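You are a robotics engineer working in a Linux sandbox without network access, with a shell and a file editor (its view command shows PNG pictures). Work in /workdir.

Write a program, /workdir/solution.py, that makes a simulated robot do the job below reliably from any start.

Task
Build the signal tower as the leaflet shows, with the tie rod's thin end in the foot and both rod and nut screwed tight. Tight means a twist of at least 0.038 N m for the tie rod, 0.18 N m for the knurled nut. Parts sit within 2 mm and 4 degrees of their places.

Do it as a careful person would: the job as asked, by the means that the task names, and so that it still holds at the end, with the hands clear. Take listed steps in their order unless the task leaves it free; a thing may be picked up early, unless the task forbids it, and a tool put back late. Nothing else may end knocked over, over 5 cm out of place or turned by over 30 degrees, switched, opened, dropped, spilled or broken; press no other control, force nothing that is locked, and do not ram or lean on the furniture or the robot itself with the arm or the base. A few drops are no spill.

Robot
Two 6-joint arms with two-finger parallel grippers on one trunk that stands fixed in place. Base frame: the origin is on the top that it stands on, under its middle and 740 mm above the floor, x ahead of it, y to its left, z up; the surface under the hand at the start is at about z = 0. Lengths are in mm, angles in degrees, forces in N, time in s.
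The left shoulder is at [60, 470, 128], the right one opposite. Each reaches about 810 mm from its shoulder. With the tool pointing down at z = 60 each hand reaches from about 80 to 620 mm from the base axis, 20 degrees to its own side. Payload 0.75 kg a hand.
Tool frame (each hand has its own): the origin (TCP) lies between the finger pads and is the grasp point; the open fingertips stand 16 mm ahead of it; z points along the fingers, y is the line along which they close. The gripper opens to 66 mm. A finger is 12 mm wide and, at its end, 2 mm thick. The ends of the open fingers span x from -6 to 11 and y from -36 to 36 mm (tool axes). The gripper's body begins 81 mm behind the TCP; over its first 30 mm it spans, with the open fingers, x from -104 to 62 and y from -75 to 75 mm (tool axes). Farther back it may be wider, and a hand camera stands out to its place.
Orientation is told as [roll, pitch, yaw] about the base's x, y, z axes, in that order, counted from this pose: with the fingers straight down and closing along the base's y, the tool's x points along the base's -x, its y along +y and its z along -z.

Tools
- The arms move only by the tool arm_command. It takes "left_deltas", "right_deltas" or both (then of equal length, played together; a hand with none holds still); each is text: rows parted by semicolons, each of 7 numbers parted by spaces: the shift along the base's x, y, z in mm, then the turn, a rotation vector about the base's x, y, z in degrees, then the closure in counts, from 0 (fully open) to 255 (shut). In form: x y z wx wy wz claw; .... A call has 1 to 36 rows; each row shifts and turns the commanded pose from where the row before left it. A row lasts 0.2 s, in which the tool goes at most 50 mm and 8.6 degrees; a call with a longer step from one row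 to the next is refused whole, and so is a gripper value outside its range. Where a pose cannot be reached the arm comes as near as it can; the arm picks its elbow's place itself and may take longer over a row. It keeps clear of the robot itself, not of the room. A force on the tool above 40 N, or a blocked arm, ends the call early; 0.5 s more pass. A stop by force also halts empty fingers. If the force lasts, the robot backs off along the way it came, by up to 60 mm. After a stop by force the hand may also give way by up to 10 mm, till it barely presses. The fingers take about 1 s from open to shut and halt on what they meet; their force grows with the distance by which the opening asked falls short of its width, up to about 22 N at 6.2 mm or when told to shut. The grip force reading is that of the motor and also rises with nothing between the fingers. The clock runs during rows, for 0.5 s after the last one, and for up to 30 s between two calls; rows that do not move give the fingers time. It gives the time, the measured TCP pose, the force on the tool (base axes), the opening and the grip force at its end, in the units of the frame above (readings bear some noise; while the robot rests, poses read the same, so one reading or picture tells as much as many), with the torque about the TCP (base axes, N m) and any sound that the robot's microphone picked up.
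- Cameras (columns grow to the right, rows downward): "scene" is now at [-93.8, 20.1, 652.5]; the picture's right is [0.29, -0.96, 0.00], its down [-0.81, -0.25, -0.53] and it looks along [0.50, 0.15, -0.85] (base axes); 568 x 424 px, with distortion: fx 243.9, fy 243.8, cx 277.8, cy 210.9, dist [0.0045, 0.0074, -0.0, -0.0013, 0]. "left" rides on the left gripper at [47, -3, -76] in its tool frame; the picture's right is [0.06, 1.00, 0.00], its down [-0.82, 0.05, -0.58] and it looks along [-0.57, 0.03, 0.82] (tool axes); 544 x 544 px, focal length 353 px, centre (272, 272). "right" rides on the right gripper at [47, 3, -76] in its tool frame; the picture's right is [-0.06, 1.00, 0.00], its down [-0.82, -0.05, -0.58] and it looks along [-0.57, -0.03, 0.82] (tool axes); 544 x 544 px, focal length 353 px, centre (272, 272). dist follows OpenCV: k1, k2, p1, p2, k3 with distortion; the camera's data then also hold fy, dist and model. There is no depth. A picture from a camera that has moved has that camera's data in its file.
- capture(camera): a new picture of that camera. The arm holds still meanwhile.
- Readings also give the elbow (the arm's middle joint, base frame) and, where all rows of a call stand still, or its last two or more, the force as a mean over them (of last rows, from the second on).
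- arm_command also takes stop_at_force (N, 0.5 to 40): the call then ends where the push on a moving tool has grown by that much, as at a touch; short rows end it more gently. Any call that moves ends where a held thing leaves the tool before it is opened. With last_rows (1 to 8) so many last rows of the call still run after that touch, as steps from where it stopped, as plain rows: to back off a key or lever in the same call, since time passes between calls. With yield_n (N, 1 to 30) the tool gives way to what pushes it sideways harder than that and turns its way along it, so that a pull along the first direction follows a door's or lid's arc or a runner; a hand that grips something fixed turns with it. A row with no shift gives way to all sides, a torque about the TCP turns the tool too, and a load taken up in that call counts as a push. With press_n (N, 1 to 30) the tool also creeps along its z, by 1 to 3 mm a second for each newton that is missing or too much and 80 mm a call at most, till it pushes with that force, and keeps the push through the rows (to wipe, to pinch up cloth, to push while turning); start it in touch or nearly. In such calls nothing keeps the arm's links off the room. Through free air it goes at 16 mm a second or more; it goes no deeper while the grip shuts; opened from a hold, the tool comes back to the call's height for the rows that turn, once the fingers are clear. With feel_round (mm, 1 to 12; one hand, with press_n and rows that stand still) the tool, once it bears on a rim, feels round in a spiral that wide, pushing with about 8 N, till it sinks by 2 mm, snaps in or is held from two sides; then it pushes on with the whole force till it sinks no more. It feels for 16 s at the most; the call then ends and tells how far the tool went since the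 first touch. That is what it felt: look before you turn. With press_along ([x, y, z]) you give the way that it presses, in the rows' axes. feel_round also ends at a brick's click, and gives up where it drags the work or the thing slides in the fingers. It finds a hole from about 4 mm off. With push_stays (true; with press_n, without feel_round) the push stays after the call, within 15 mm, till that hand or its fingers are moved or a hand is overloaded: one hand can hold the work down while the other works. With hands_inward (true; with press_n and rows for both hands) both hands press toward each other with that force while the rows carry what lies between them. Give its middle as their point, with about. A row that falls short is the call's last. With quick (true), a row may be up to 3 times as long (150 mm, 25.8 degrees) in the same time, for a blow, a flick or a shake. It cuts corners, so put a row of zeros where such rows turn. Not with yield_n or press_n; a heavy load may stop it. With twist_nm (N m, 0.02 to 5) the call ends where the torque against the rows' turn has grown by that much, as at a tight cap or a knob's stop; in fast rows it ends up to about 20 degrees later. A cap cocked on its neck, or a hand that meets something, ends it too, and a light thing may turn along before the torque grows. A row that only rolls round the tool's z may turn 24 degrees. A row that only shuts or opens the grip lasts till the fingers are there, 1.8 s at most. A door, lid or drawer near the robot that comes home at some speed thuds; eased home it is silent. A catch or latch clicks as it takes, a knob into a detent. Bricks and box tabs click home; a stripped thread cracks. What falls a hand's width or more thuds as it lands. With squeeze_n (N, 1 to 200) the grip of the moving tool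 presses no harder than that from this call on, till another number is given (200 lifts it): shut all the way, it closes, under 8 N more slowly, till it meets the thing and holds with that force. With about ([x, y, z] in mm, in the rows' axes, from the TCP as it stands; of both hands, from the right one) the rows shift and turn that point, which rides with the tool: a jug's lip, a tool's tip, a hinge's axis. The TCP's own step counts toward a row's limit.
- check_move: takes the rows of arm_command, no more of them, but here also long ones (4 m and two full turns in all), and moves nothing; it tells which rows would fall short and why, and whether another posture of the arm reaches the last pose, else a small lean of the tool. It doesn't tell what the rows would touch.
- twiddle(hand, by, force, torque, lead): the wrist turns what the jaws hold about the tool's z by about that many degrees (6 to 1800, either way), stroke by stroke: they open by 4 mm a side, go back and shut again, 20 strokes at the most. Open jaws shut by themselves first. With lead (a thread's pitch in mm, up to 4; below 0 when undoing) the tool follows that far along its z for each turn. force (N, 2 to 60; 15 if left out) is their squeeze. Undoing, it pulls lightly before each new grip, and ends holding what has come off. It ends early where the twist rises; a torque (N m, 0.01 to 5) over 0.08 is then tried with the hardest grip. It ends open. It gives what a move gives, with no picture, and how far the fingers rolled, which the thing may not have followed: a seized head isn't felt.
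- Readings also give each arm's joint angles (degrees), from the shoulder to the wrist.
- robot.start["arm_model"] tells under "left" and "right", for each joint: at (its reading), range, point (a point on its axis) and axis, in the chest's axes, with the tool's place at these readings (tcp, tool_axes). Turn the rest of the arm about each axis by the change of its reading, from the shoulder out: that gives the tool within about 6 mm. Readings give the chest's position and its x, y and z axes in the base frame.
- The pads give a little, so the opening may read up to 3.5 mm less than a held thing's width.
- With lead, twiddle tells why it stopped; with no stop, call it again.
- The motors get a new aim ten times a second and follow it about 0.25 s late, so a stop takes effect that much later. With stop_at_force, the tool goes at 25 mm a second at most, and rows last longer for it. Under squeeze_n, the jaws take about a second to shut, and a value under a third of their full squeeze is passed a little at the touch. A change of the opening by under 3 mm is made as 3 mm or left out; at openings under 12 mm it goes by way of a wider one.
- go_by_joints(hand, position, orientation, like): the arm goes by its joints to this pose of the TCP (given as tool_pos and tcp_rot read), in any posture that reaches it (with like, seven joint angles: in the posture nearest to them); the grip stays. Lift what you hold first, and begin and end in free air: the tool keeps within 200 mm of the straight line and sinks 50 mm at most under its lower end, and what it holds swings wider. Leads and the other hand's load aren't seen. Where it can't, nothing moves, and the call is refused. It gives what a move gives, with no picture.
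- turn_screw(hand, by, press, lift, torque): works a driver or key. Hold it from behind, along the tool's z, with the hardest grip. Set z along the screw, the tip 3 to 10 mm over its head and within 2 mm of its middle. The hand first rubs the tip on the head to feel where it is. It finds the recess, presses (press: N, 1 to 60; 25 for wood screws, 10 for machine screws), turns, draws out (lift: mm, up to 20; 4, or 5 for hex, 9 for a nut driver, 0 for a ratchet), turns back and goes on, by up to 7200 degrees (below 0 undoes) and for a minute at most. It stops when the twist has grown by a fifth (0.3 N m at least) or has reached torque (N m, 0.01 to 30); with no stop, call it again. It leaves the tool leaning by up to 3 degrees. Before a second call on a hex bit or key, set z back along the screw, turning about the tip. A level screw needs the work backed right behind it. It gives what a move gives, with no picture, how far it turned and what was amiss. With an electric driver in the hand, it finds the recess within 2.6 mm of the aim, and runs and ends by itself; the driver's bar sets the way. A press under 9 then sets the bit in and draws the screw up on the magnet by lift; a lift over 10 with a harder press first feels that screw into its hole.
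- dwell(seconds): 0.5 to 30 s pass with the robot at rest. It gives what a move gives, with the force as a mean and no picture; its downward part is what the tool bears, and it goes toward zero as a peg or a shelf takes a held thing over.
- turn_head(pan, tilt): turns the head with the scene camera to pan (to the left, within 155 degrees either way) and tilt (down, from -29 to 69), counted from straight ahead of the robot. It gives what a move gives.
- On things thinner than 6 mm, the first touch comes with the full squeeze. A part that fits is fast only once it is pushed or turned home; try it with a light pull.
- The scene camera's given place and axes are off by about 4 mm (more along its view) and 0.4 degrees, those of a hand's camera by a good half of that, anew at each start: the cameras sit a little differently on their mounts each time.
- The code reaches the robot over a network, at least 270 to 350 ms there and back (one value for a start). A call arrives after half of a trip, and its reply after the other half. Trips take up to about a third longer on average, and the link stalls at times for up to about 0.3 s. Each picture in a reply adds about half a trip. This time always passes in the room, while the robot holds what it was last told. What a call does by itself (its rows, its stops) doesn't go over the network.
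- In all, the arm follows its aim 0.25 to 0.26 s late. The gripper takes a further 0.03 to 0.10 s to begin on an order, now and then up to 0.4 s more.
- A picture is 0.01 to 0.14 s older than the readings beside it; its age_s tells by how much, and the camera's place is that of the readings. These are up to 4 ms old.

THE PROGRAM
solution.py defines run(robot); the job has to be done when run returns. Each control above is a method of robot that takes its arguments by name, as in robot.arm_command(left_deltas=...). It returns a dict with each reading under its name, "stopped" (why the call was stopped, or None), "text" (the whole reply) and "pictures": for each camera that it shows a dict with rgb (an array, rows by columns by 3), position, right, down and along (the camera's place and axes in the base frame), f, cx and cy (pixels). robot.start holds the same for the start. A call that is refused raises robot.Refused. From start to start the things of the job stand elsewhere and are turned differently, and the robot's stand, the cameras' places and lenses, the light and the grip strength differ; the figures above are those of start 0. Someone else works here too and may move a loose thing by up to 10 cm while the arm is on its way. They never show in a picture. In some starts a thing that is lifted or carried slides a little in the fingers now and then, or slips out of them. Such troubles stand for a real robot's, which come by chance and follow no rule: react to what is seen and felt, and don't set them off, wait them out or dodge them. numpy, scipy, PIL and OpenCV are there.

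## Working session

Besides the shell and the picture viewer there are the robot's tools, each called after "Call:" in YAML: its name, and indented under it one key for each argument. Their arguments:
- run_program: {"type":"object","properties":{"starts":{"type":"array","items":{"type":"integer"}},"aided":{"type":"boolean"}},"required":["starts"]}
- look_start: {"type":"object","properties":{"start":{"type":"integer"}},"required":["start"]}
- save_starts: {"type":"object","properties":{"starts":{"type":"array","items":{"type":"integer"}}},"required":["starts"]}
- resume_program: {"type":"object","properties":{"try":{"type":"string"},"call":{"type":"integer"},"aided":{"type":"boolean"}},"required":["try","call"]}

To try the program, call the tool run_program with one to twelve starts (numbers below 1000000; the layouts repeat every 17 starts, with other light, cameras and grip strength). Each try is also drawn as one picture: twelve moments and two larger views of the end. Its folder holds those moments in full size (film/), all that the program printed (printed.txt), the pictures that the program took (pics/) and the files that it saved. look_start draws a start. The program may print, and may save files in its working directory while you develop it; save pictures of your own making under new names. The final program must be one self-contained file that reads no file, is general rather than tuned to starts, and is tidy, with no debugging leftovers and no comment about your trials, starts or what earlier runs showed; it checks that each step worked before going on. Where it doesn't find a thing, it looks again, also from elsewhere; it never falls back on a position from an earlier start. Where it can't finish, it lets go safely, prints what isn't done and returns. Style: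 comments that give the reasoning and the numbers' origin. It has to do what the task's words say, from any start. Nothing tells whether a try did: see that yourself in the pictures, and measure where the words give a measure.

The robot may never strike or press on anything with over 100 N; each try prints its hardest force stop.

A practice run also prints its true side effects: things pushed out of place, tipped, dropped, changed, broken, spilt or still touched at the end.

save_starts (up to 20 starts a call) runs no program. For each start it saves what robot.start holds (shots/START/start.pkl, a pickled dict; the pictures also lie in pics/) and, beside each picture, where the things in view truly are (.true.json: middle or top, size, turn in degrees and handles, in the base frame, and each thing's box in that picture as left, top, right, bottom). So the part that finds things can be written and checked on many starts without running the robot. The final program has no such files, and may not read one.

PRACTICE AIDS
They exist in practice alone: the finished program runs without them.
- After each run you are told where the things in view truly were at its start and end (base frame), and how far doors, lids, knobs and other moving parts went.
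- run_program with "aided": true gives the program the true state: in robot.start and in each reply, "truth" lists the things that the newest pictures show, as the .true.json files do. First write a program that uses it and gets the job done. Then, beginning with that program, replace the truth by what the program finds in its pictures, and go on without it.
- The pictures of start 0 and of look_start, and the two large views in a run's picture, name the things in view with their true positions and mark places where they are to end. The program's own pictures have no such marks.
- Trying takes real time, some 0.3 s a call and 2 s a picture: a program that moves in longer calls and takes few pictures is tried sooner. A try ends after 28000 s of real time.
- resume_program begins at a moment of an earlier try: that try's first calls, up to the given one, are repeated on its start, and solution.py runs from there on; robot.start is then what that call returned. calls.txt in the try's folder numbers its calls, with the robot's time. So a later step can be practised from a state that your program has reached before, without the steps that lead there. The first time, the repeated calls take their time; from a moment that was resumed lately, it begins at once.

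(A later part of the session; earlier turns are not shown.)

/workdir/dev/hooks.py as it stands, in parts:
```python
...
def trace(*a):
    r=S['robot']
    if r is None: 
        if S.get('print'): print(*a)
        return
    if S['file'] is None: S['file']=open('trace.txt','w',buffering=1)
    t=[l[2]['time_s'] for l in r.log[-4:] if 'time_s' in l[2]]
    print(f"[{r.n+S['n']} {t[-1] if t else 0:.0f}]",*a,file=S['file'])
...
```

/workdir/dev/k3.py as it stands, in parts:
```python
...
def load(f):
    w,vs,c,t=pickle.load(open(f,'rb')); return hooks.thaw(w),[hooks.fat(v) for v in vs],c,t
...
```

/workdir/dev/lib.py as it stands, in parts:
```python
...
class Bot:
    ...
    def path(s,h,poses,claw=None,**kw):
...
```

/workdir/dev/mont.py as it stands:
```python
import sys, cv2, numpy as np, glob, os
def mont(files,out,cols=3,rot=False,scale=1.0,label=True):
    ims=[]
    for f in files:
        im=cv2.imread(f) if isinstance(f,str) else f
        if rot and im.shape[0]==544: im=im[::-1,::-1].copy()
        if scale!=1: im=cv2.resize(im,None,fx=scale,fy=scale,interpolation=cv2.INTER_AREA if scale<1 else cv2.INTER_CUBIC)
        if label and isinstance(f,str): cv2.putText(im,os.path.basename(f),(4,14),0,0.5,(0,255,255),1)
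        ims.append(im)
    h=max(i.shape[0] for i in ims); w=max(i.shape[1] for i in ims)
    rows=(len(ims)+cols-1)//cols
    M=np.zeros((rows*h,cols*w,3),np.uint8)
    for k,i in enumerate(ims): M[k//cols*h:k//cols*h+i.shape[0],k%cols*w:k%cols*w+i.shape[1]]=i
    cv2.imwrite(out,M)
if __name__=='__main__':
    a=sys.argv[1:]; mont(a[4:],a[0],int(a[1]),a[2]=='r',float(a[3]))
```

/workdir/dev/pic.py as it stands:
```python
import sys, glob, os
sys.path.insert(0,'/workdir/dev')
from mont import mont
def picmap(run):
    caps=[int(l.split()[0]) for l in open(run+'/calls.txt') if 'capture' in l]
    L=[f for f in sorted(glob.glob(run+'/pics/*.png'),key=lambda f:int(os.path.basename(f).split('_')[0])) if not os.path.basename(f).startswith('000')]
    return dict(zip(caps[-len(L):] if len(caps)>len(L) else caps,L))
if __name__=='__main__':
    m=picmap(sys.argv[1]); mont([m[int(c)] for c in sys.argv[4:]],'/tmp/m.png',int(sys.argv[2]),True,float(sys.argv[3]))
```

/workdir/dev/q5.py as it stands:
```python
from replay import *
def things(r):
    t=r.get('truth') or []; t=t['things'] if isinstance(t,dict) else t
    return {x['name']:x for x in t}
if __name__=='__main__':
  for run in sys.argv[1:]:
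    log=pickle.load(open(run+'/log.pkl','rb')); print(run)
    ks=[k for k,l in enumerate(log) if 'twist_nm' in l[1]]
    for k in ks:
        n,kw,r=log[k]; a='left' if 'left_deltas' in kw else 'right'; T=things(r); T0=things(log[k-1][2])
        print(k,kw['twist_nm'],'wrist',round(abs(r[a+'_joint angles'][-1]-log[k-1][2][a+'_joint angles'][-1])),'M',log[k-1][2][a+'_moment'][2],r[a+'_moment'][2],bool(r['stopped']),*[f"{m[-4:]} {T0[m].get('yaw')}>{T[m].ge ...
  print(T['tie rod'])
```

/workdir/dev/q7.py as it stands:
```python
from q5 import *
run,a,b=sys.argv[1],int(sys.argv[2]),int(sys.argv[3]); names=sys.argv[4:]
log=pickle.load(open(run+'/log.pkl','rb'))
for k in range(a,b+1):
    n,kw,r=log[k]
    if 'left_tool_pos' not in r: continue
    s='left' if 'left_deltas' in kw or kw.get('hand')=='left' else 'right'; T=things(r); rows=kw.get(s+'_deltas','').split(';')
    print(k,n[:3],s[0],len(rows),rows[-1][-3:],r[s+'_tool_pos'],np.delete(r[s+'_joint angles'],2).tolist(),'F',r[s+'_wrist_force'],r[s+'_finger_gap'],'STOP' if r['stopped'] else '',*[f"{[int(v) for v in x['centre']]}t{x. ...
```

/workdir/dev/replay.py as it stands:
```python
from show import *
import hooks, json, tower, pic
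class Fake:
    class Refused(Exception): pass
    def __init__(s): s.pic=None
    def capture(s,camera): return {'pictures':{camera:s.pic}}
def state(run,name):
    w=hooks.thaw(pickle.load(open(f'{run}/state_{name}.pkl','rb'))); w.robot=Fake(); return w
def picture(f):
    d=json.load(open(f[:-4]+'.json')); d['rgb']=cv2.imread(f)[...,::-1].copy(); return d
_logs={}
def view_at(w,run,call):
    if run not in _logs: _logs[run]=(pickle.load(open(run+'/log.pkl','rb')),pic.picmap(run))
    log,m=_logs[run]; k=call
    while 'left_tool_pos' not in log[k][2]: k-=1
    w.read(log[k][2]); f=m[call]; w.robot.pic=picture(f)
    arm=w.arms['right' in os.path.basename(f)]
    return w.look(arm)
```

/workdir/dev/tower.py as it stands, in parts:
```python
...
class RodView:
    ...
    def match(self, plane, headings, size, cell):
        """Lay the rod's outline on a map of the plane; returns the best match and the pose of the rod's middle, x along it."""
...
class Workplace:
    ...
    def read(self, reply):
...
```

Call:
run_program:
  starts: [86,87,91,93,94,95,96,97]
  aided: true

```text
start 86: the program ran to its end; ended at 475 s after 242 calls; force stops 0; side effects: none; picture: runs/048_start86/film.png
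truly, at the start (base frame, mm): buzzer middle [105.0, -297.0, 26.0], turned 37.0 degrees; white lamp tier middle [338.0, 148.0, 26.0], turned 173.0 degrees; blue lamp tier middle [194.0, -135.0, 26.0], turned -170.0 degrees; green lamp tier middle [99.0, 318.0, 26.0], turned 65.0 degrees; orange lamp tier middle [207.0, 284.0, 26.0], turned 143.0 degrees; red lamp tier middle [72.0, 212.0, 26.0], turned 149.0 degrees; tower cover middle [53.0, -123.0, 14.0], turned -169.0 degrees; tie rod middle [316.0, -158.0, 25.0], turned 0.0 degrees; knurled nut middle [188.0, -252.0, 17.0], turned 0.0 degrees
truly, at the end (base frame, mm): buzzer middle [105.0, -297.0, 26.0], turned 37.0 degrees; white lamp tier middle [338.0, 148.0, 26.0], turned 173.0 degrees; blue lamp tier middle [194.0, -135.0, 26.0], turned -170.0 degrees; green lamp tier middle [99.0, 318.0, 26.0], turned 65.0 degrees; orange lamp tier middle [207.0, 284.0, 26.0], turned 143.0 degrees; red lamp tier middle [72.0, 212.0, 26.0], turned 149.0 degrees; tower cover middle [53.0, -123.0, 14.0], turned -169.0 degrees; tie rod middle [165.0, 20.0, 156.0], turned -168.0 degrees; knurled nut middle [188.0, -252.0, 17.0], turned 0.0 degrees; tower foot middle [165.0, 20.0, 36.0], turned -90.0 degrees; tower kit board middle [210.0, 20.0, 13.0], turned -90.0 degrees; signal tower leaflet middle [481.0, 26.0, 133.0], turned -90.0 degrees
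The rod slipped over its place; it may have come down there.
Trying again: the fingers have lost their hold of the rod.
STOP ['rod'] 475.0

start 87: the program ran to its end; ended at 1409 s after 645 calls; force stops 0; side effects: none; picture: runs/048_start87/film.png
truly, at the start (base frame, mm): buzzer middle [88.0, -304.0, 26.0], turned 50.0 degrees; white lamp tier middle [295.0, 99.0, 26.0], turned 57.0 degrees; blue lamp tier middle [243.0, -147.0, 26.0], turned 149.0 degrees; green lamp tier middle [111.0, 146.0, 26.0], turned 12.0 degrees; orange lamp tier middle [247.0, 197.0, 26.0], turned 178.0 degrees; red lamp tier middle [113.0, 287.0, 26.0], turned 101.0 degrees; tower cover middle [107.0, -167.0, 19.0], turned -143.0 degrees; tie rod middle [316.0, -208.0, 25.0], turned 0.0 degrees; knurled nut middle [170.0, 62.0, 17.0], turned 166.0 degrees; signal tower leaflet middle [475.0, -30.0, 133.0], turned -90.0 degrees; tower kit board middle [210.0, -30.0, 13.0], turned -90.0 degrees; tower foot middle [165.0, -30.0, 36.0], turned -90.0 degrees
truly, at the end (base frame, mm): buzzer middle [88.0, -304.0, 26.0], turned 50.0 degrees; white lamp tier middle [295.0, 99.0, 26.0], turned 57.0 degrees; blue lamp tier middle [243.0, -147.0, 26.0], turned 149.0 degrees; green lamp tier middle [111.0, 146.0, 26.0], turned 12.0 degrees; orange lamp tier middle [247.0, 197.0, 26.0], turned 178.0 degrees; red lamp tier middle [113.0, 287.0, 26.0], turned 101.0 degrees; tower cover middle [107.0, -167.0, 19.0], turned -143.0 degrees; tie rod middle [101.0, -42.0, 47.0], turned -18.0 degrees; knurled nut middle [170.0, 62.0, 17.0], turned 166.0 degrees
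Trying again: the part slipped out of the fingers.
Trying again: the rod was not found.
Trying again: the rod was not found.
Trying again: the rod was not found.
Trying again: the rod was not found.
GIVING UP the rod was not found
END 0 {} 1408.7 cpu 174

start 91: the program ran to its end; ended at 1570 s after 861 calls; force stops 0; side effects: none; picture: runs/048_start91/film.png
truly, at the start (base frame, mm): buzzer middle [151.0, -256.0, 21.0], turned 173.0 degrees; white lamp tier middle [321.0, -101.0, 26.0], turned 69.0 degrees; blue lamp tier middle [372.0, 72.0, 26.0], turned 107.0 degrees; green lamp tier middle [149.0, 244.0, 21.0], turned 117.0 degrees; orange lamp tier middle [411.0, 362.0, 18.0], turned 89.0 degrees; red lamp tier middle [202.0, 143.0, 26.0], turned -54.0 degrees; tower cover middle [186.0, -147.0, 19.0], turned 35.0 degrees; tie rod middle [416.0, -158.0, 25.0], turned 0.0 degrees; knurled nut middle [302.0, -310.0, 10.0], turned -160.0 degrees; tower foot middle [265.0, 20.0, 36.0], turned -90.0 degrees; tower kit board middle [310.0, 20.0, 13.0], turned -90.0 degrees; signal tower leaflet middle [575.0, 22.0, 133.0], turned -89.0 degrees
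truly, at the end (base frame, mm): buzzer middle [151.0, -256.0, 21.0], turned 173.0 degrees; white lamp tier middle [321.0, -101.0, 26.0], turned 69.0 degrees; blue lamp tier middle [372.0, 72.0, 26.0], turned 107.0 degrees; green lamp tier middle [149.0, 244.0, 21.0], turned 117.0 degrees; orange lamp tier middle [411.0, 362.0, 18.0], turned 89.0 degrees; red lamp tier middle [202.0, 143.0, 26.0], turned -54.0 degrees; tower cover middle [186.0, -147.0, 19.0], turned 35.0 degrees; tie rod middle [296.0, -34.0, 13.0], turned -59.0 degrees; knurled nut middle [302.0, -310.0, 10.0], turned -160.0 degrees
Trying again: the part slipped out of the fingers.
Trying again: the rod could not be taken.
Trying again: the rod could not be taken.
Trying again: the rod could not be taken.
GIVING UP the rod could not be taken
END 0 {} 1570.2 cpu 186

start 93: the program ran to its end; ended at 361 s after 199 calls; force stops 0; side effects: none; picture: runs/048_start93/film.png
truly, at the start (base frame, mm): buzzer middle [245.0, -339.0, 26.0], turned 90.0 degrees; white lamp tier middle [400.0, 57.0, 26.0], turned -14.0 degrees; blue lamp tier middle [374.0, -56.0, 26.0], turned 50.0 degrees; green lamp tier middle [179.0, 135.0, 26.0], turned 101.0 degrees; orange lamp tier middle [316.0, 238.0, 26.0], turned 77.0 degrees; red lamp tier middle [197.0, 304.0, 22.0], turned 24.0 degrees; tower cover middle [72.0, -209.0, 10.0], turned -49.0 degrees; tie rod middle [416.0, -208.0, 25.0], turned 0.0 degrees; knurled nut middle [313.0, -328.0, 17.0], turned 97.0 degrees; tower foot middle [265.0, -30.0, 36.0], turned -90.0 degrees; tower kit board middle [310.0, -30.0, 13.0], turned -90.0 degrees
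truly, at the end (base frame, mm): buzzer middle [245.0, -339.0, 26.0], turned 90.0 degrees; white lamp tier middle [400.0, 57.0, 26.0], turned -14.0 degrees; blue lamp tier middle [374.0, -56.0, 26.0], turned 50.0 degrees; green lamp tier middle [179.0, 135.0, 26.0], turned 101.0 degrees; orange lamp tier middle [316.0, 238.0, 26.0], turned 77.0 degrees; red lamp tier middle [197.0, 304.0, 22.0], turned 24.0 degrees; tower cover middle [72.0, -209.0, 10.0], turned -49.0 degrees; tie rod middle [265.0, -30.0, 156.0], turned -143.0 degrees; knurled nut middle [313.0, -328.0, 17.0], turned 97.0 degrees; tower foot middle [265.0, -30.0, 36.0], turned -90.0 degrees; tower kit board middle [310.0, -30.0, 13.0], turned -90.0 degrees; signal tower leaflet middle [575.0, -30.0, 133.0], turned -90.0 degrees
Trying again: the part slipped out of the fingers.
STOP ['rod'] 360.5

start 94: the program ran to its end; ended at 473 s after 252 calls; force stops 0; side effects: none; picture: runs/048_start94/film.png
truly, at the start (base frame, mm): buzzer middle [146.0, -269.0, 26.0], turned 78.0 degrees; white lamp tier middle [274.0, 0.0, 26.0], turned -139.0 degrees; blue lamp tier middle [299.0, 94.0, 26.0], turned 52.0 degrees; green lamp tier middle [107.0, 308.0, 26.0], turned 74.0 degrees; orange lamp tier middle [301.0, 337.0, 26.0], turned 76.0 degrees; red lamp tier middle [93.0, 143.0, 26.0], turned 68.0 degrees; tower cover middle [98.0, -88.0, 19.0], turned 35.0 degrees; tie rod middle [316.0, -158.0, 25.0], turned 0.0 degrees; knurled nut middle [255.0, -261.0, 17.0], turned -27.0 degrees; signal tower leaflet middle [475.0, 38.0, 133.0], turned -91.0 degrees; tower kit board middle [210.0, 20.0, 13.0], turned -90.0 degrees; tower foot middle [165.0, 20.0, 36.0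], turned -90.0 degrees
truly, at the end (base frame, mm): buzzer middle [146.0, -269.0, 26.0], turned 78.0 degrees; white lamp tier middle [274.0, 0.0, 26.0], turned -139.0 degrees; blue lamp tier middle [299.0, 94.0, 26.0], turned 52.0 degrees; green lamp tier middle [107.0, 308.0, 26.0], turned 74.0 degrees; orange lamp tier middle [301.0, 337.0, 26.0], turned 76.0 degrees; red lamp tier middle [93.0, 143.0, 26.0], turned 68.0 degrees; tower cover middle [98.0, -88.0, 19.0], turned 35.0 degrees; tie rod middle [165.0, 20.0, 156.0], turned 32.0 degrees; knurled nut middle [255.0, -261.0, 17.0], turned -26.0 degrees; tower foot middle [165.0, 20.0, 36.0], turned -90.0 degrees; tower kit board middle [210.0, 20.0, 13.0], turned -90.0 degrees; signal tower leaflet middle [475.0, 38.0, 133.0], turned -91.0 degrees
The rod slipped over its place; it may have come down there.
Trying again: the fingers have lost their hold of the rod.
STOP ['rod'] 473.1

start 95: the program ran to its end; ended at 253 s after 136 calls; force stops 0; side effects: none; picture: runs/048_start95/film.png
truly, at the start (base frame, mm): buzzer middle [55.0, -220.0, 22.0], turned 26.0 degrees; white lamp tier middle [324.0, 30.0, 26.0], turned -46.0 degrees; blue lamp tier middle [264.0, -75.0, 26.0], turned 101.0 degrees; green lamp tier middle [53.0, 136.0, 21.0], turned -146.0 degrees; orange lamp tier middle [289.0, 333.0, 26.0], turned -77.0 degrees; red lamp tier middle [15.0, 227.0, 17.0], turned -113.0 degrees; tower cover middle [75.0, -103.0, 19.0], turned -23.0 degrees; tie rod middle [316.0, -158.0, 25.0], turned 0.0 degrees; knurled nut middle [234.0, -331.0, 8.0], turned 75.0 degrees; signal tower leaflet middle [473.0, -31.0, 133.0], turned -90.0 degrees; tower kit board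 middle [210.0, 20.0, 13.0], turned -90.0 degrees; tower foot middle [165.0, 20.0, 36.0], turned -90.0 degrees
truly, at the end (base frame, mm): buzzer middle [55.0, -220.0, 22.0], turned 26.0 degrees; white lamp tier middle [324.0, 30.0, 26.0], turned -46.0 degrees; blue lamp tier middle [264.0, -75.0, 26.0], turned 101.0 degrees; green lamp tier middle [53.0, 136.0, 21.0], turned -146.0 degrees; orange lamp tier middle [289.0, 333.0, 26.0], turned -77.0 degrees; red lamp tier middle [15.0, 227.0, 17.0], turned -113.0 degrees; tower cover middle [75.0, -103.0, 19.0], turned -23.0 degrees; tie rod middle [165.0, 20.0, 156.0], turned -175.0 degrees; knurled nut middle [234.0, -331.0, 8.0], turned 75.0 degrees; tower foot middle [165.0, 20.0, 36.0], turned -90.0 degrees; tower kit board middle [210.0, 20.0, 13.0], turned -90.0 degrees; signal tower leaflet middle [473.0, -31.0, 133.0], turned -90.0 degrees
STOP ['rod'] 252.5

start 96: the program ran to its end; ended at 458 s after 247 calls; force stops 0; side effects: none; picture: runs/048_start96/film.png
truly, at the start (base frame, mm): buzzer middle [189.0, -280.0, 26.0], turned -32.0 degrees; white lamp tier middle [325.0, 188.0, 26.0], turned -174.0 degrees; blue lamp tier middle [362.0, -169.0, 26.0], turned 76.0 degrees; green lamp tier middle [198.0, 194.0, 26.0], turned -47.0 degrees; orange lamp tier middle [288.0, 307.0, 21.0], turned 12.0 degrees; red lamp tier middle [241.0, 100.0, 26.0], turned -113.0 degrees; tower cover middle [161.0, 94.0, 16.0], turned -111.0 degrees; tie rod middle [416.0, -208.0, 25.0], turned 0.0 degrees; knurled nut middle [268.0, -338.0, 17.0], turned -119.0 degrees; tower foot middle [265.0, -30.0, 36.0], turned -90.0 degrees; tower kit board middle [310.0, -30.0, 13.0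], turned -90.0 degrees; signal tower leaflet middle [567.0, -30.0, 133.0], turned -90.0 degrees
truly, at the end (base frame, mm): buzzer middle [189.0, -280.0, 26.0], turned -32.0 degrees; white lamp tier middle [325.0, 188.0, 26.0], turned -174.0 degrees; blue lamp tier middle [378.0, -105.0, 26.0], turned 22.0 degrees; green lamp tier middle [198.0, 194.0, 26.0], turned -47.0 degrees; orange lamp tier middle [288.0, 307.0, 21.0], turned 12.0 degrees; red lamp tier middle [241.0, 100.0, 26.0], turned -113.0 degrees; tower cover middle [161.0, 94.0, 16.0], turned -111.0 degrees; tie rod middle [265.0, -30.0, 156.0], turned -180.0 degrees; knurled nut middle [268.0, -338.0, 17.0], turned -119.0 degrees; tower foot middle [265.0, -30.0, 36.0], turned -90.0 degrees; tower kit board middle [310.0, -30.0, 13.0], turned -90.0 degrees; signal tower leaflet middle [567.0, -30.0, 133.0], turned -90.0 degrees
Trying again: the part slipped out of the fingers.
Trying again: the part slipped out of the fingers.
STOP ['rod'] 458.1

start 97: the program ran to its end; ended at 395 s after 213 calls; force stops 0; side effects: none; picture: runs/048_start97/film.png
truly, at the start (base frame, mm): buzzer middle [106.0, -265.0, 26.0], turned 112.0 degrees; white lamp tier middle [335.0, 104.0, 26.0], turned 82.0 degrees; blue lamp tier middle [237.0, -105.0, 26.0], turned 59.0 degrees; green lamp tier middle [92.0, 240.0, 26.0], turned 12.0 degrees; orange lamp tier middle [222.0, 245.0, 26.0], turned 42.0 degrees; red lamp tier middle [80.0, 162.0, 26.0], turned -111.0 degrees; tower cover middle [154.0, -82.0, 19.0], turned -167.0 degrees; tie rod middle [316.0, -158.0, 25.0], turned 0.0 degrees; knurled nut middle [203.0, -226.0, 17.0], turned -54.0 degrees; signal tower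 leaflet middle [483.0, 8.0, 133.0], turned -90.0 degrees; tower kit board middle [210.0, 20.0, 13.0], turned -90.0 degrees; tower foot middle [165.0, 20.0, 36.0], turned -90.0 degrees
truly, at the end (base frame, mm): buzzer middle [106.0, -265.0, 26.0], turned 112.0 degrees; white lamp tier middle [335.0, 104.0, 26.0], turned 82.0 degrees; blue lamp tier middle [208.0, -80.0, 34.0], turned 46.0 degrees; green lamp tier middle [92.0, 240.0, 26.0], turned 12.0 degrees; orange lamp tier middle [222.0, 245.0, 26.0], turned 42.0 degrees; red lamp tier middle [80.0, 162.0, 26.0], turned -111.0 degrees; tower cover middle [154.0, -82.0, 19.0], turned -168.0 degrees; tie rod middle [165.0, 20.0, 156.0], turned -145.0 degrees; knurled nut middle [203.0, -226.0, 17.0], turned -54.0 degrees; tower foot middle [165.0, 20.0, 36.0], turned -90.0 degrees; tower kit board middle [210.0, 20.0, 13.0], turned -90.0 degrees; signal tower leaflet middle [483.0, 8.0, 133.0], turned -90.0 degrees
Trying again: the part slipped out of the fingers.
STOP ['rod'] 395.2
```

```bash
cd /workdir; for s in 95 86 94 93 96 97; do echo == $s; grep "rod\|FAULT\|^tower\|base" runs/048_start$s/trace.txt | grep -v "File\|raise\|self\.\|  rod" | cut -c1-170 | sed -n 1,32p; done
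```

```text
== 95
[68 113] found rod [ 106.  -179.6   26.9] 92
[72 139] measure rod [61.] [[104.4, -279.6, 29.9], [107.9, -75.7, 22.2]] [-1.4]
[72 139]    base 0.0
[76 149] measure rod [61. 55.] [[106.0, -280.0, 26.4], [106.7, -76.1, 25.2]] [-3.6, -6.7]
[76 149]    base 38.0
[76 149] found rod [ 106.4 -178.    25.8] 90
[82 164] confirm rod 0.35 [-0.2 -0.  -0. ] True
[82 164] found rod [ 106.1 -178.    25.8] 90
[85 170] take rod [0.1 1.  0.7] 7.0 [ 39.   11.3 120.9  39.5  37.8 -79.5]
== 86
[70 113] found rod [ 105.7 -181.5   34.3] 83
[74 147] measure rod [59.] [[105.5, -278.9, 28.6], [108.1, -75.1, 19.3]] [-2.7]
[74 147]    base 0.0
[78 153] measure rod [53. 60.] [[106.4, -281.5, 25.3], [106.4, -77.6, 26.0]] [-5.7, -5.7]
[78 153]    base 28.0
[78 153] found rod [ 106.4 -179.5   25.7] 90
[83 166] confirm rod 0.35 [0.2 0.  0. ] True
[83 166] found rod [ 106.7 -179.5   25.7] 90
[88 175] take rod [ 0.2 -0.3 -1. ] 7.0 [ 39.5  10.3 122.4  40.1  35.  -81.8]
[92 186] #### FAULT ['over', 'rod', 10]
tower.Failed: the fingers have lost their hold of the rod
[123 242] found rod [-13.5 104.2  53. ] 111
[128 253] measure rod [37.] [[-26.0, -0.7, 33.4], [-5.2, 201.4, 13.0]] [0.0]
[128 253]    base 0.0
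[132 261] measure rod [42. 34.] [[-36.5, 9.1, 72.9], [-4.6, 201.4, 13.0]] [0.0, 0.0]
[132 261]    base 43.0
[136 269] measure rod [43. 34. 40.] [[-36.2, 9.3, 72.8], [-4.7, 201.8, 13.0]] [0.0, 0.0, 0.0]
[136 269]    base 43.0
[136 269] found rod [-20.4 105.5  42.9] 107
[166 339] confirm rod 0.14 [ 0.2 -0.1 -0.1] True
[166 339] found rod [-20.2 105.5  42.8] 107
[169 345] take rod [ 1.3 -0.5 -0.2] 7.0 [-58.7   9.8 116.6 -25.6  53.2  62.7]
[178 359] found rod [ 14. 145.  18.] 90
[183 370] measure rod [58.] [[-64.9, 80.4, 13.0], [80.5, 223.5, 13.0]] [5.4]
[183 370]    base 0.0
[187 377] measure rod [54. 56.] [[-64.6, 79.9, 13.0], [80.7, 223.1, 13.0]] [6.0, 5.4]
[187 377]    base 36.0
[187 377] found rod [  8.1 151.5  13. ] 90
[192 387] confirm rod 0.44 [ 0.2 -0.2  0. ] True
[192 387] found rod [  8.2 151.3  13. ] 90
[195 394] take rod [ 1.1 -1.4  0.9] 7.0 [-64.    9.  120.2   2.5  49.8  75. ]
== 94
[69 118] found rod [ 107.1 -185.9   22.6] 85
[73 139] measure rod [59.] [[107.6, -278.6, 21.0], [108.1, -74.6, 21.4]] [-3.1]
[73 139]    base 0.0
[77 146] measure rod [59. 56.] [[106.2, -280.3, 25.1], [107.0, -76.3, 25.5]] [-5.1, -7.2]
[77 146]    base 32.0
[77 146] found rod [ 106.6 -178.3   25.3] 90
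[82 155] confirm rod 0.33 [-0.2 -0.  -0. ] True
[82 155] found rod [ 106.3 -178.3   25.3] 90
[85 161] take rod [-0.1  0.2  0.7] 7.0 [ 38.3  11.  122.   42.4  36.  -78. ]
[89 172] #### FAULT ['over', 'rod', 4]
tower.Failed: the fingers have lost their hold of the rod
[120 226] found rod [-196.1   67.5   41. ] 111
[125 236] measure rod [36.] [[-152.7, 42.4, 9.0], [-347.7, 102.6, 8.1]] [0.0]
[125 236]    base 0.0
[129 242] measure rod [33. 28.] [[-152.6, 42.3, 4.0], [-347.5, 102.7, 4.0]] [0.0, 0.0]
[129 242]    base 19.0
[134 256] measure rod [23. 32.  9.] [[-130.4, 36.6, 13.0], [-325.4, 96.0, 4.0]] [0.0, 0.0, 0.0]
[134 256]    base 19.0
[138 263] measure rod [26. 27.  7. 29.] [[-132.6, 39.2, 13.0], [-329.0, 93.5, 4.0]] [0.0, 0.0, 0.0, 0.0]
[138 263]    base 20.0
[142 269] measure rod [18. 29.  5. 25. 14.] [[-132.1, 39.7, 13.0], [-328.8, 93.1, 4.0]] [0.0, 0.0, 0.0, 0.0, 0.0]
[142 269]    base 20.0
[142 269] found rod [-230.5   66.4    8.5] 93
[170 337] confirm rod 0.13 [-0.1 -0.2  0.1] True
[170 337] found rod [-230.5   66.2    8.6] 93
[173 343] take rod [-0.  -1.1  0.2] 7.0 [-101.8    9.3  122.1    0.1   33.9  -88.8]
[183 359] found rod [ 29. 197.  18.] 90
[188 366] measure rod [55.] [[-52.0, 150.7, 15.5], [125.0, 252.1, 13.0]] [0.0]
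[188 366]    base 0.0
[192 373] measure rod [53. 52.] [[-52.7, 149.5, 13.0], [123.8, 251.8, 13.0]] [-3.8, -3.5]
[192 373]    base 35.0
[192 373] found rod [ 35.5 200.6  13. ] 90
== 93
[84 130] found rod [ 106.4 -186.6   29. ] 81
[88 155] measure rod [56.] [[93.2, -278.6, 60.1], [107.8, -78.7, 21.9]] [-1.3]
[88 155]    base 0.0
[92 162] measure rod [53. 52.] [[106.3, -278.7, 25.3], [105.9, -74.7, 25.7]] [-4.5, -4.8]
[92 162]    base 40.0
[92 162] found rod [ 106.1 -176.7   25.5] 90
[97 175] confirm rod 0.31 [-0.2  0.  -0. ] True
[97 175] found rod [ 105.9 -176.7   25.5] 90
[100 182] take rod [ 0.4 -0.6 -0.1] 7.0 [ 24.5  18.5 109.8  39.   43.9 -85.4]
tower.Slipped: the part slipped out of the fingers
[107 196] found rod [ 100.3 -176.5   43.3] 82
[111 205] measure rod [57.] [[105.6, -284.1, 19.4], [94.8, -84.4, 59.7]] [-7.1]
[111 205]    base 0.0
[115 213] measure rod [52. 57.] [[104.1, -278.0, 25.5], [103.6, -74.0, 24.6]] [-6.0, -4.7]
[115 213]    base 31.0
[115 213] found rod [ 103.9 -176.    25. ] 90
[141 266] confirm rod 0.32 [-0.2  0.  -0. ] True
[141 266] found rod [ 103.6 -176.    25. ] 90
[144 272] take rod [ 0.2 -1.2 -0.4] 7.0 [ 24.9  18.3 110.2  38.7  43.5 -85.4]
== 96
[68 107] found rod [ 106.2 -181.    20.3] 89
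[72 129] measure rod [58.] [[108.5, -284.1, 18.7], [110.2, -80.2, 15.8]] [1.9]
[72 129]    base 0.0
[76 135] measure rod [57. 56.] [[106.4, -281.3, 24.9], [106.3, -77.3, 27.2]] [-7.3, -7.6]
[76 135]    base 32.0
[76 135] found rod [ 106.4 -179.3   26. ] 91
[81 149] confirm rod 0.33 [-0.2 -0.  -0. ] True
[81 149] found rod [ 106.1 -179.3   26. ] 91
[84 155] take rod [-0.8 -0.2  0.5] 7.0 [ 22.4  19.2 108.6  41.8  47.  -85.3]
tower.Slipped: the part slipped out of the fingers
[91 166] found rod [ 106.5 -181.6   19.7] 86
[95 174] measure rod [60.] [[109.7, -285.2, 16.4], [104.2, -81.3, 22.2]] [-0.1]
[95 174]    base 0.0
[99 180] measure rod [60. 53.] [[107.0, -283.3, 24.8], [102.5, -79.3, 26.2]] [-4.7, -2.4]
[99 180]    base 26.0
[99 180] found rod [ 104.7 -181.3   25.5] 90
[121 229] confirm rod 0.32 [0.2 0.  0. ] True
[121 229] found rod [ 105.  -181.3   25.5] 90
[126 238] take rod [ 1.5 -0.2  0.6] 7.0 [ 22.4  19.  109.   41.4  47.4 -86.2]
[127 240] #### FAULT ['lift', 'rod', 90]
tower.Slipped: the part slipped out of the fingers
[137 256] found rod [  91.6 -238.9   45.2] 108
[141 266] measure rod [46.] [[86.9, -350.6, 21.3], [108.6, -147.9, 13.0]] [0.0]
[141 266]    base 0.0
[145 277] measure rod [41. 38.] [[90.9, -375.6, 4.0], [92.9, -176.5, 48.6]] [0.0, 0.0]
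[145 277]    base 41.0
[149 284] measure rod [41. 37. 43.] [[90.3, -371.9, 4.0], [93.6, -173.1, 49.4]] [0.0, 0.0, 0.0]
[149 284]    base 43.0
[149 284] found rod [  92.  -272.5   26.7] 77
[171 328] confirm rod 0.22 [0.7 0.  0. ] True
[171 328] found rod [  92.7 -272.5   26.7] 77
[174 334] take rod [ 0. -1.  1.] 7.0 [ 14.1  12.  115.8  21.2  50.6  99.6]
== 97
[68 114] found rod [ 105.6 -180.7   21.7] 89
[72 144] measure rod [51.] [[110.3, -279.7, 13.0], [110.2, -75.7, 13.0]] [2.6]
[72 144]    base 0.0
[76 150] measure rod [58. 57.] [[105.9, -279.0, 27.1], [106.5, -75.0, 25.6]] [-7.0, -5.0]
[76 150]    base 27.0
[76 150] found rod [ 106.2 -177.    26.3] 90
[81 163] confirm rod 0.36 [-0.2  0.  -0. ] True
[81 163] found rod [ 105.9 -177.    26.3] 90
[84 169] take rod [ 1.5 -0.5  0.4] 7.0 [ 40.1  11.9 120.6  36.6  37.7 -84. ]
[85 171] #### FAULT ['carry', 'rod', 0.3]
tower.Slipped: the part slipped out of the fingers
[96 190] found rod [  0.9 -61.   55.6] 115
[100 202] measure rod [30.] [[-72.6, -109.8, 13.0], [79.6, 26.0, 13.0]] [0.0]
[100 202]    base 0.0
[104 211] measure rod [29. 22.] [[-77.5, -104.8, 37.1], [78.3, 25.0, 13.0]] [-8.0, -6.2]
[104 211]    base 46.0
[104 211] found rod [  0.5 -39.9  25. ] 83
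[120 244] confirm rod 0.24 [ 0.5 -0.6 -0.1] True
[120 244] found rod [  0.9 -40.4  24.9] 83
[127 256] take rod [-0.8 -0.5  0.2] 7.0 [ -63.2   41.3   65.2  -10.    84.3 -102. ]
[136 271] found rod [  5. 125.  18.] 90
[141 278] measure rod [54.] [[72.8, 44.8, 13.0], [-71.6, 188.9, 13.0]] [3.5]
[141 278]    base 0.0
[145 285] measure rod [50. 50.] [[73.0, 45.2, 13.0], [-71.4, 189.3, 13.0]] [3.6, 5.1]
[145 285]    base 47.0
[145 285] found rod [  0.8 117.3  13. ] 90
[150 293] confirm rod 0.43 [0.2 0.2 0. ] True
[150 293] found rod [  1.  117.4  13. ] 90
[157 304] take rod [-0.1  0.1 -0.1] 7.0 [-64.3  13.5 113.   -0.7  55.9 -20.6]
```

```bash
cd /workdir/dev; cat > k7.py <<'E'
from q5 import *
import glob,re
for run in sorted(glob.glob('/workdir/runs/0[34]*')):
    if not os.path.exists(run+'/log.pkl') or not os.path.exists(run+'/trace.txt'): continue
    try: log=pickle.load(open(run+'/log.pkl','rb'))
    except Exception: continue
    if log[0][2]['time_s']>0: continue
    out=[]; n=0
    lines=open(run+'/trace.txt').read().split('\n')
    for i,l in enumerate(lines):
        m=re.match(r'\[(\d+) \d+\] take (\w+)',l)
        if not m: continue
        k=int(m[1]); s='left' if 'left_deltas' in log[k][1] else 'right'; n+=1
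        g=[log[j][2].get(s+'_finger_gap') for j in range(k,min(k+4,len(log)))]; f=[log[j][2].get(s+'_gripper_force') for j in range(k,min(k+4,len(log)))]
        if 'FAULT' in lines[i+1] : g=g[:2]
        g=[x for x in g if x is not None]
        if g[0]>3 and max(abs(x-g[0]) for x in g)>0.55: out.append((n,m[2],g,f[:3]))
    if out: print(os.path.basename(run),n,out)
E
python3 k7.py | cut -c1-260
```

```text
036_start45 10 [(3, 'white', [47.5, 14.2, 65.5, 65.5], [33.0, 0.1, 0.0])]
041_start311 11 [(6, 'green', [47.6, 47.6, 46.8, 46.8], [21.9, 21.8, 20.4])]
041_start55 9 [(8, 'cover', [48.2, 48.2, 48.2, 47.5], [29.1, 29.4, 28.9])]
041_start57 10 [(7, 'red', [47.5, 28.7, 65.5, 65.5], [26.1, 0.0, 0.2])]
041_start727 10 [(5, 'green', [47.0, 12.6, 65.5, 65.5], [32.8, 0.0, 0.0])]
045_start84 10 [(5, 'green', [47.3, 45.4, 0.0, 66.0], [31.9, 0.0, 25.2])]
046_start88 4 [(1, 'rod', [7.0, 0.0, 66.1, 66.1], [23.8, 19.1, 0.0])]
046_start89 6 [(2, 'rod', [3.7, 3.7, 65.4, 65.4], [32.5, 32.6, 0.0]), (3, 'rod', [3.8, 3.8, 65.9, 65.9], [32.7, 32.9, 0.1]), (4, 'rod', [3.7, 3.7, 65.6, 65.6], [32.3, 33.0, 0.1]), (5, 'rod', [6.9, 0.0, 65.9, 65.9], [33.0, 25.6, 0.0])]
047_start93 4 [(1, 'rod', [7.0, 7.8, 0.0, 66.1], [33.2, 0.6, 26.2])]
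047_start95 4 [(1, 'rod', [7.0, 0.0, 65.9, 65.9], [33.2, 25.5, 0.1])]
048_start93 2 [(1, 'rod', [7.0, 0.0, 66.1, 66.1], [32.9, 26.2, 0.1])]
048_start96 4 [(1, 'rod', [7.0, 0.0, 65.9, 65.9], [32.8, 26.1, 0.1])]
```

```bash
cd /workdir; for s in 91 87; do echo == $s; grep "rod\|FAULT\|^tower\|base" runs/048_start$s/trace.txt | grep -v "File\|raise\|self\.\|  rod" | cut -c1-170 | sed -n 10,32p; done; cd dev; python3 q7.py ../runs/048_start97 84 130 rod blue | cut -c1-30,100-230 | awk 'NR%3==1'
```

```text
== 91
[85 158] #### FAULT ['carry', 'rod', 0.5]
tower.Slipped: the part slipped out of the fingers
[96 177] found rod [-14.4 -54.6  13. ] 90
[103 192] measure rod [33.] [[-101.6, -107.0, 13.0], [72.5, -0.6, 13.0]] [-3.6]
[103 192]    base 0.0
[109 206] measure rod [33. 34.] [[-101.3, -106.9, 13.0], [72.8, -0.6, 13.0]] [-3.5, -3.3]
[109 206]    base 54.0
[109 206] found rod [-14.3 -53.7  13. ] 90
[127 240] found rod [-15.8 -55.3  13. ] 90
[131 247] measure rod [31.] [[-102.1, -108.1, 13.0], [72.2, -2.0, 13.0]] [-3.0]
[131 247]    base 0.0
[137 258] measure rod [32. 37.] [[-101.9, -107.9, 13.0], [72.3, -1.9, 13.0]] [-2.9, -2.3]
[137 258]    base 45.0
[143 269] measure rod [30. 40. 34.] [[-102.4, -107.9, 13.0], [72.0, -1.9, 13.0]] [-3.4, -1.9, -3.8]
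[143 269]    base 45.0
[143 269] found rod [-15.2 -54.9  13. ] 90
[147 276] found rod [-14.3 -53.8  13. ] 90
[151 283] measure rod [29.] [[-102.7, -107.7, 13.0], [72.0, -2.3, 13.0]] [-2.0]
[151 283]    base 0.0
[157 294] measure rod [29. 32.] [[-102.6, -107.9, 13.0], [71.8, -1.9, 13.0]] [-2.1, -3.7]
[157 294]    base 43.0
[163 306] measure rod [31. 30. 35.] [[-100.5, -106.6, 13.0], [74.0, -0.9, 13.0]] [-2.1, -4.1, -1.8]
[163 306]    base 43.0
== 87
[87 170] #### FAULT ['carry', 'rod', 0.8]
tower.Slipped: the part slipped out of the fingers
tower.Failed: the rod was not found
tower.Failed: the rod was not found
tower.Failed: the rod was not found
tower.Failed: the rod was not found
tower.Failed: the rod was not found
84 arm r 2 255 [312.5, -162.0,[315, -158, 25]t90 [237, -105, 26]t0
87 go_ r 1  [272.7, -94.4, 125273, -88, 124]t84 [237, -105, 26]t0
90 arm r 2 255 [272.3, -94.3, [215, -17, 24]t83 [208, -80, 34]t90
93 arm r 11 8 0 [211.5, -215.5  [215, -17, 24]t83 [208, -80, 34]t90
97 arm r 18 2 0 [153.4, -27.4,6  [215, -17, 24]t83 [208, -80, 34]t90
101 arm r 23 6 0 [245.5, -132.6  [215, -17, 24]t83 [208, -80, 34]t90
105 arm r 24 8 0 [324.4, 20.1,6  [215, -17, 24]t83 [208, -80, 34]t90
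109 arm r 14 1 0 [351.9, -444.6  [215, -17, 24]t83 [208, -80, 34]t90
112 arm l 11 5 0 [194.0, 344.4.9  [215, -17, 24]t83 [208, -80, 34]t90
116 arm l 2 139 [193.1, 345.4,0.1  [215, -17, 24]t83 [208, -80, 34]t90
119 dwe r 1  [353.4, -444.5, 26  [215, -17, 24]t83 [208, -80, 34]t90
123 arm l 2 139 [248.9, 13.1,  [215, -17, 24]t83 [208, -80, 34]t90
126 arm l 2 139 [252.4, 13.2, [215, -17, 24]t83 [208, -80, 34]t90
129 dwe r 1  [353.8, -444.4, 2 [215, -18, 93]t83 [208, -80, 34]t90
```

```bash
cd /workdir/dev; python3 - <<'E'
import pic
from mont import mont
L=[]
for s,n in ((91,(4,5,6)),(87,(3,5,7)),(97,(3,4,5))):
    m=pic.picmap(f'../runs/048_start{s}'); ks=[k for k in sorted(m) if k>80]; L+=[m[ks[i]] for i in n]
mont(L,'/tmp/m.png',3,False,0.8)
E
```

```text
(no output)
```

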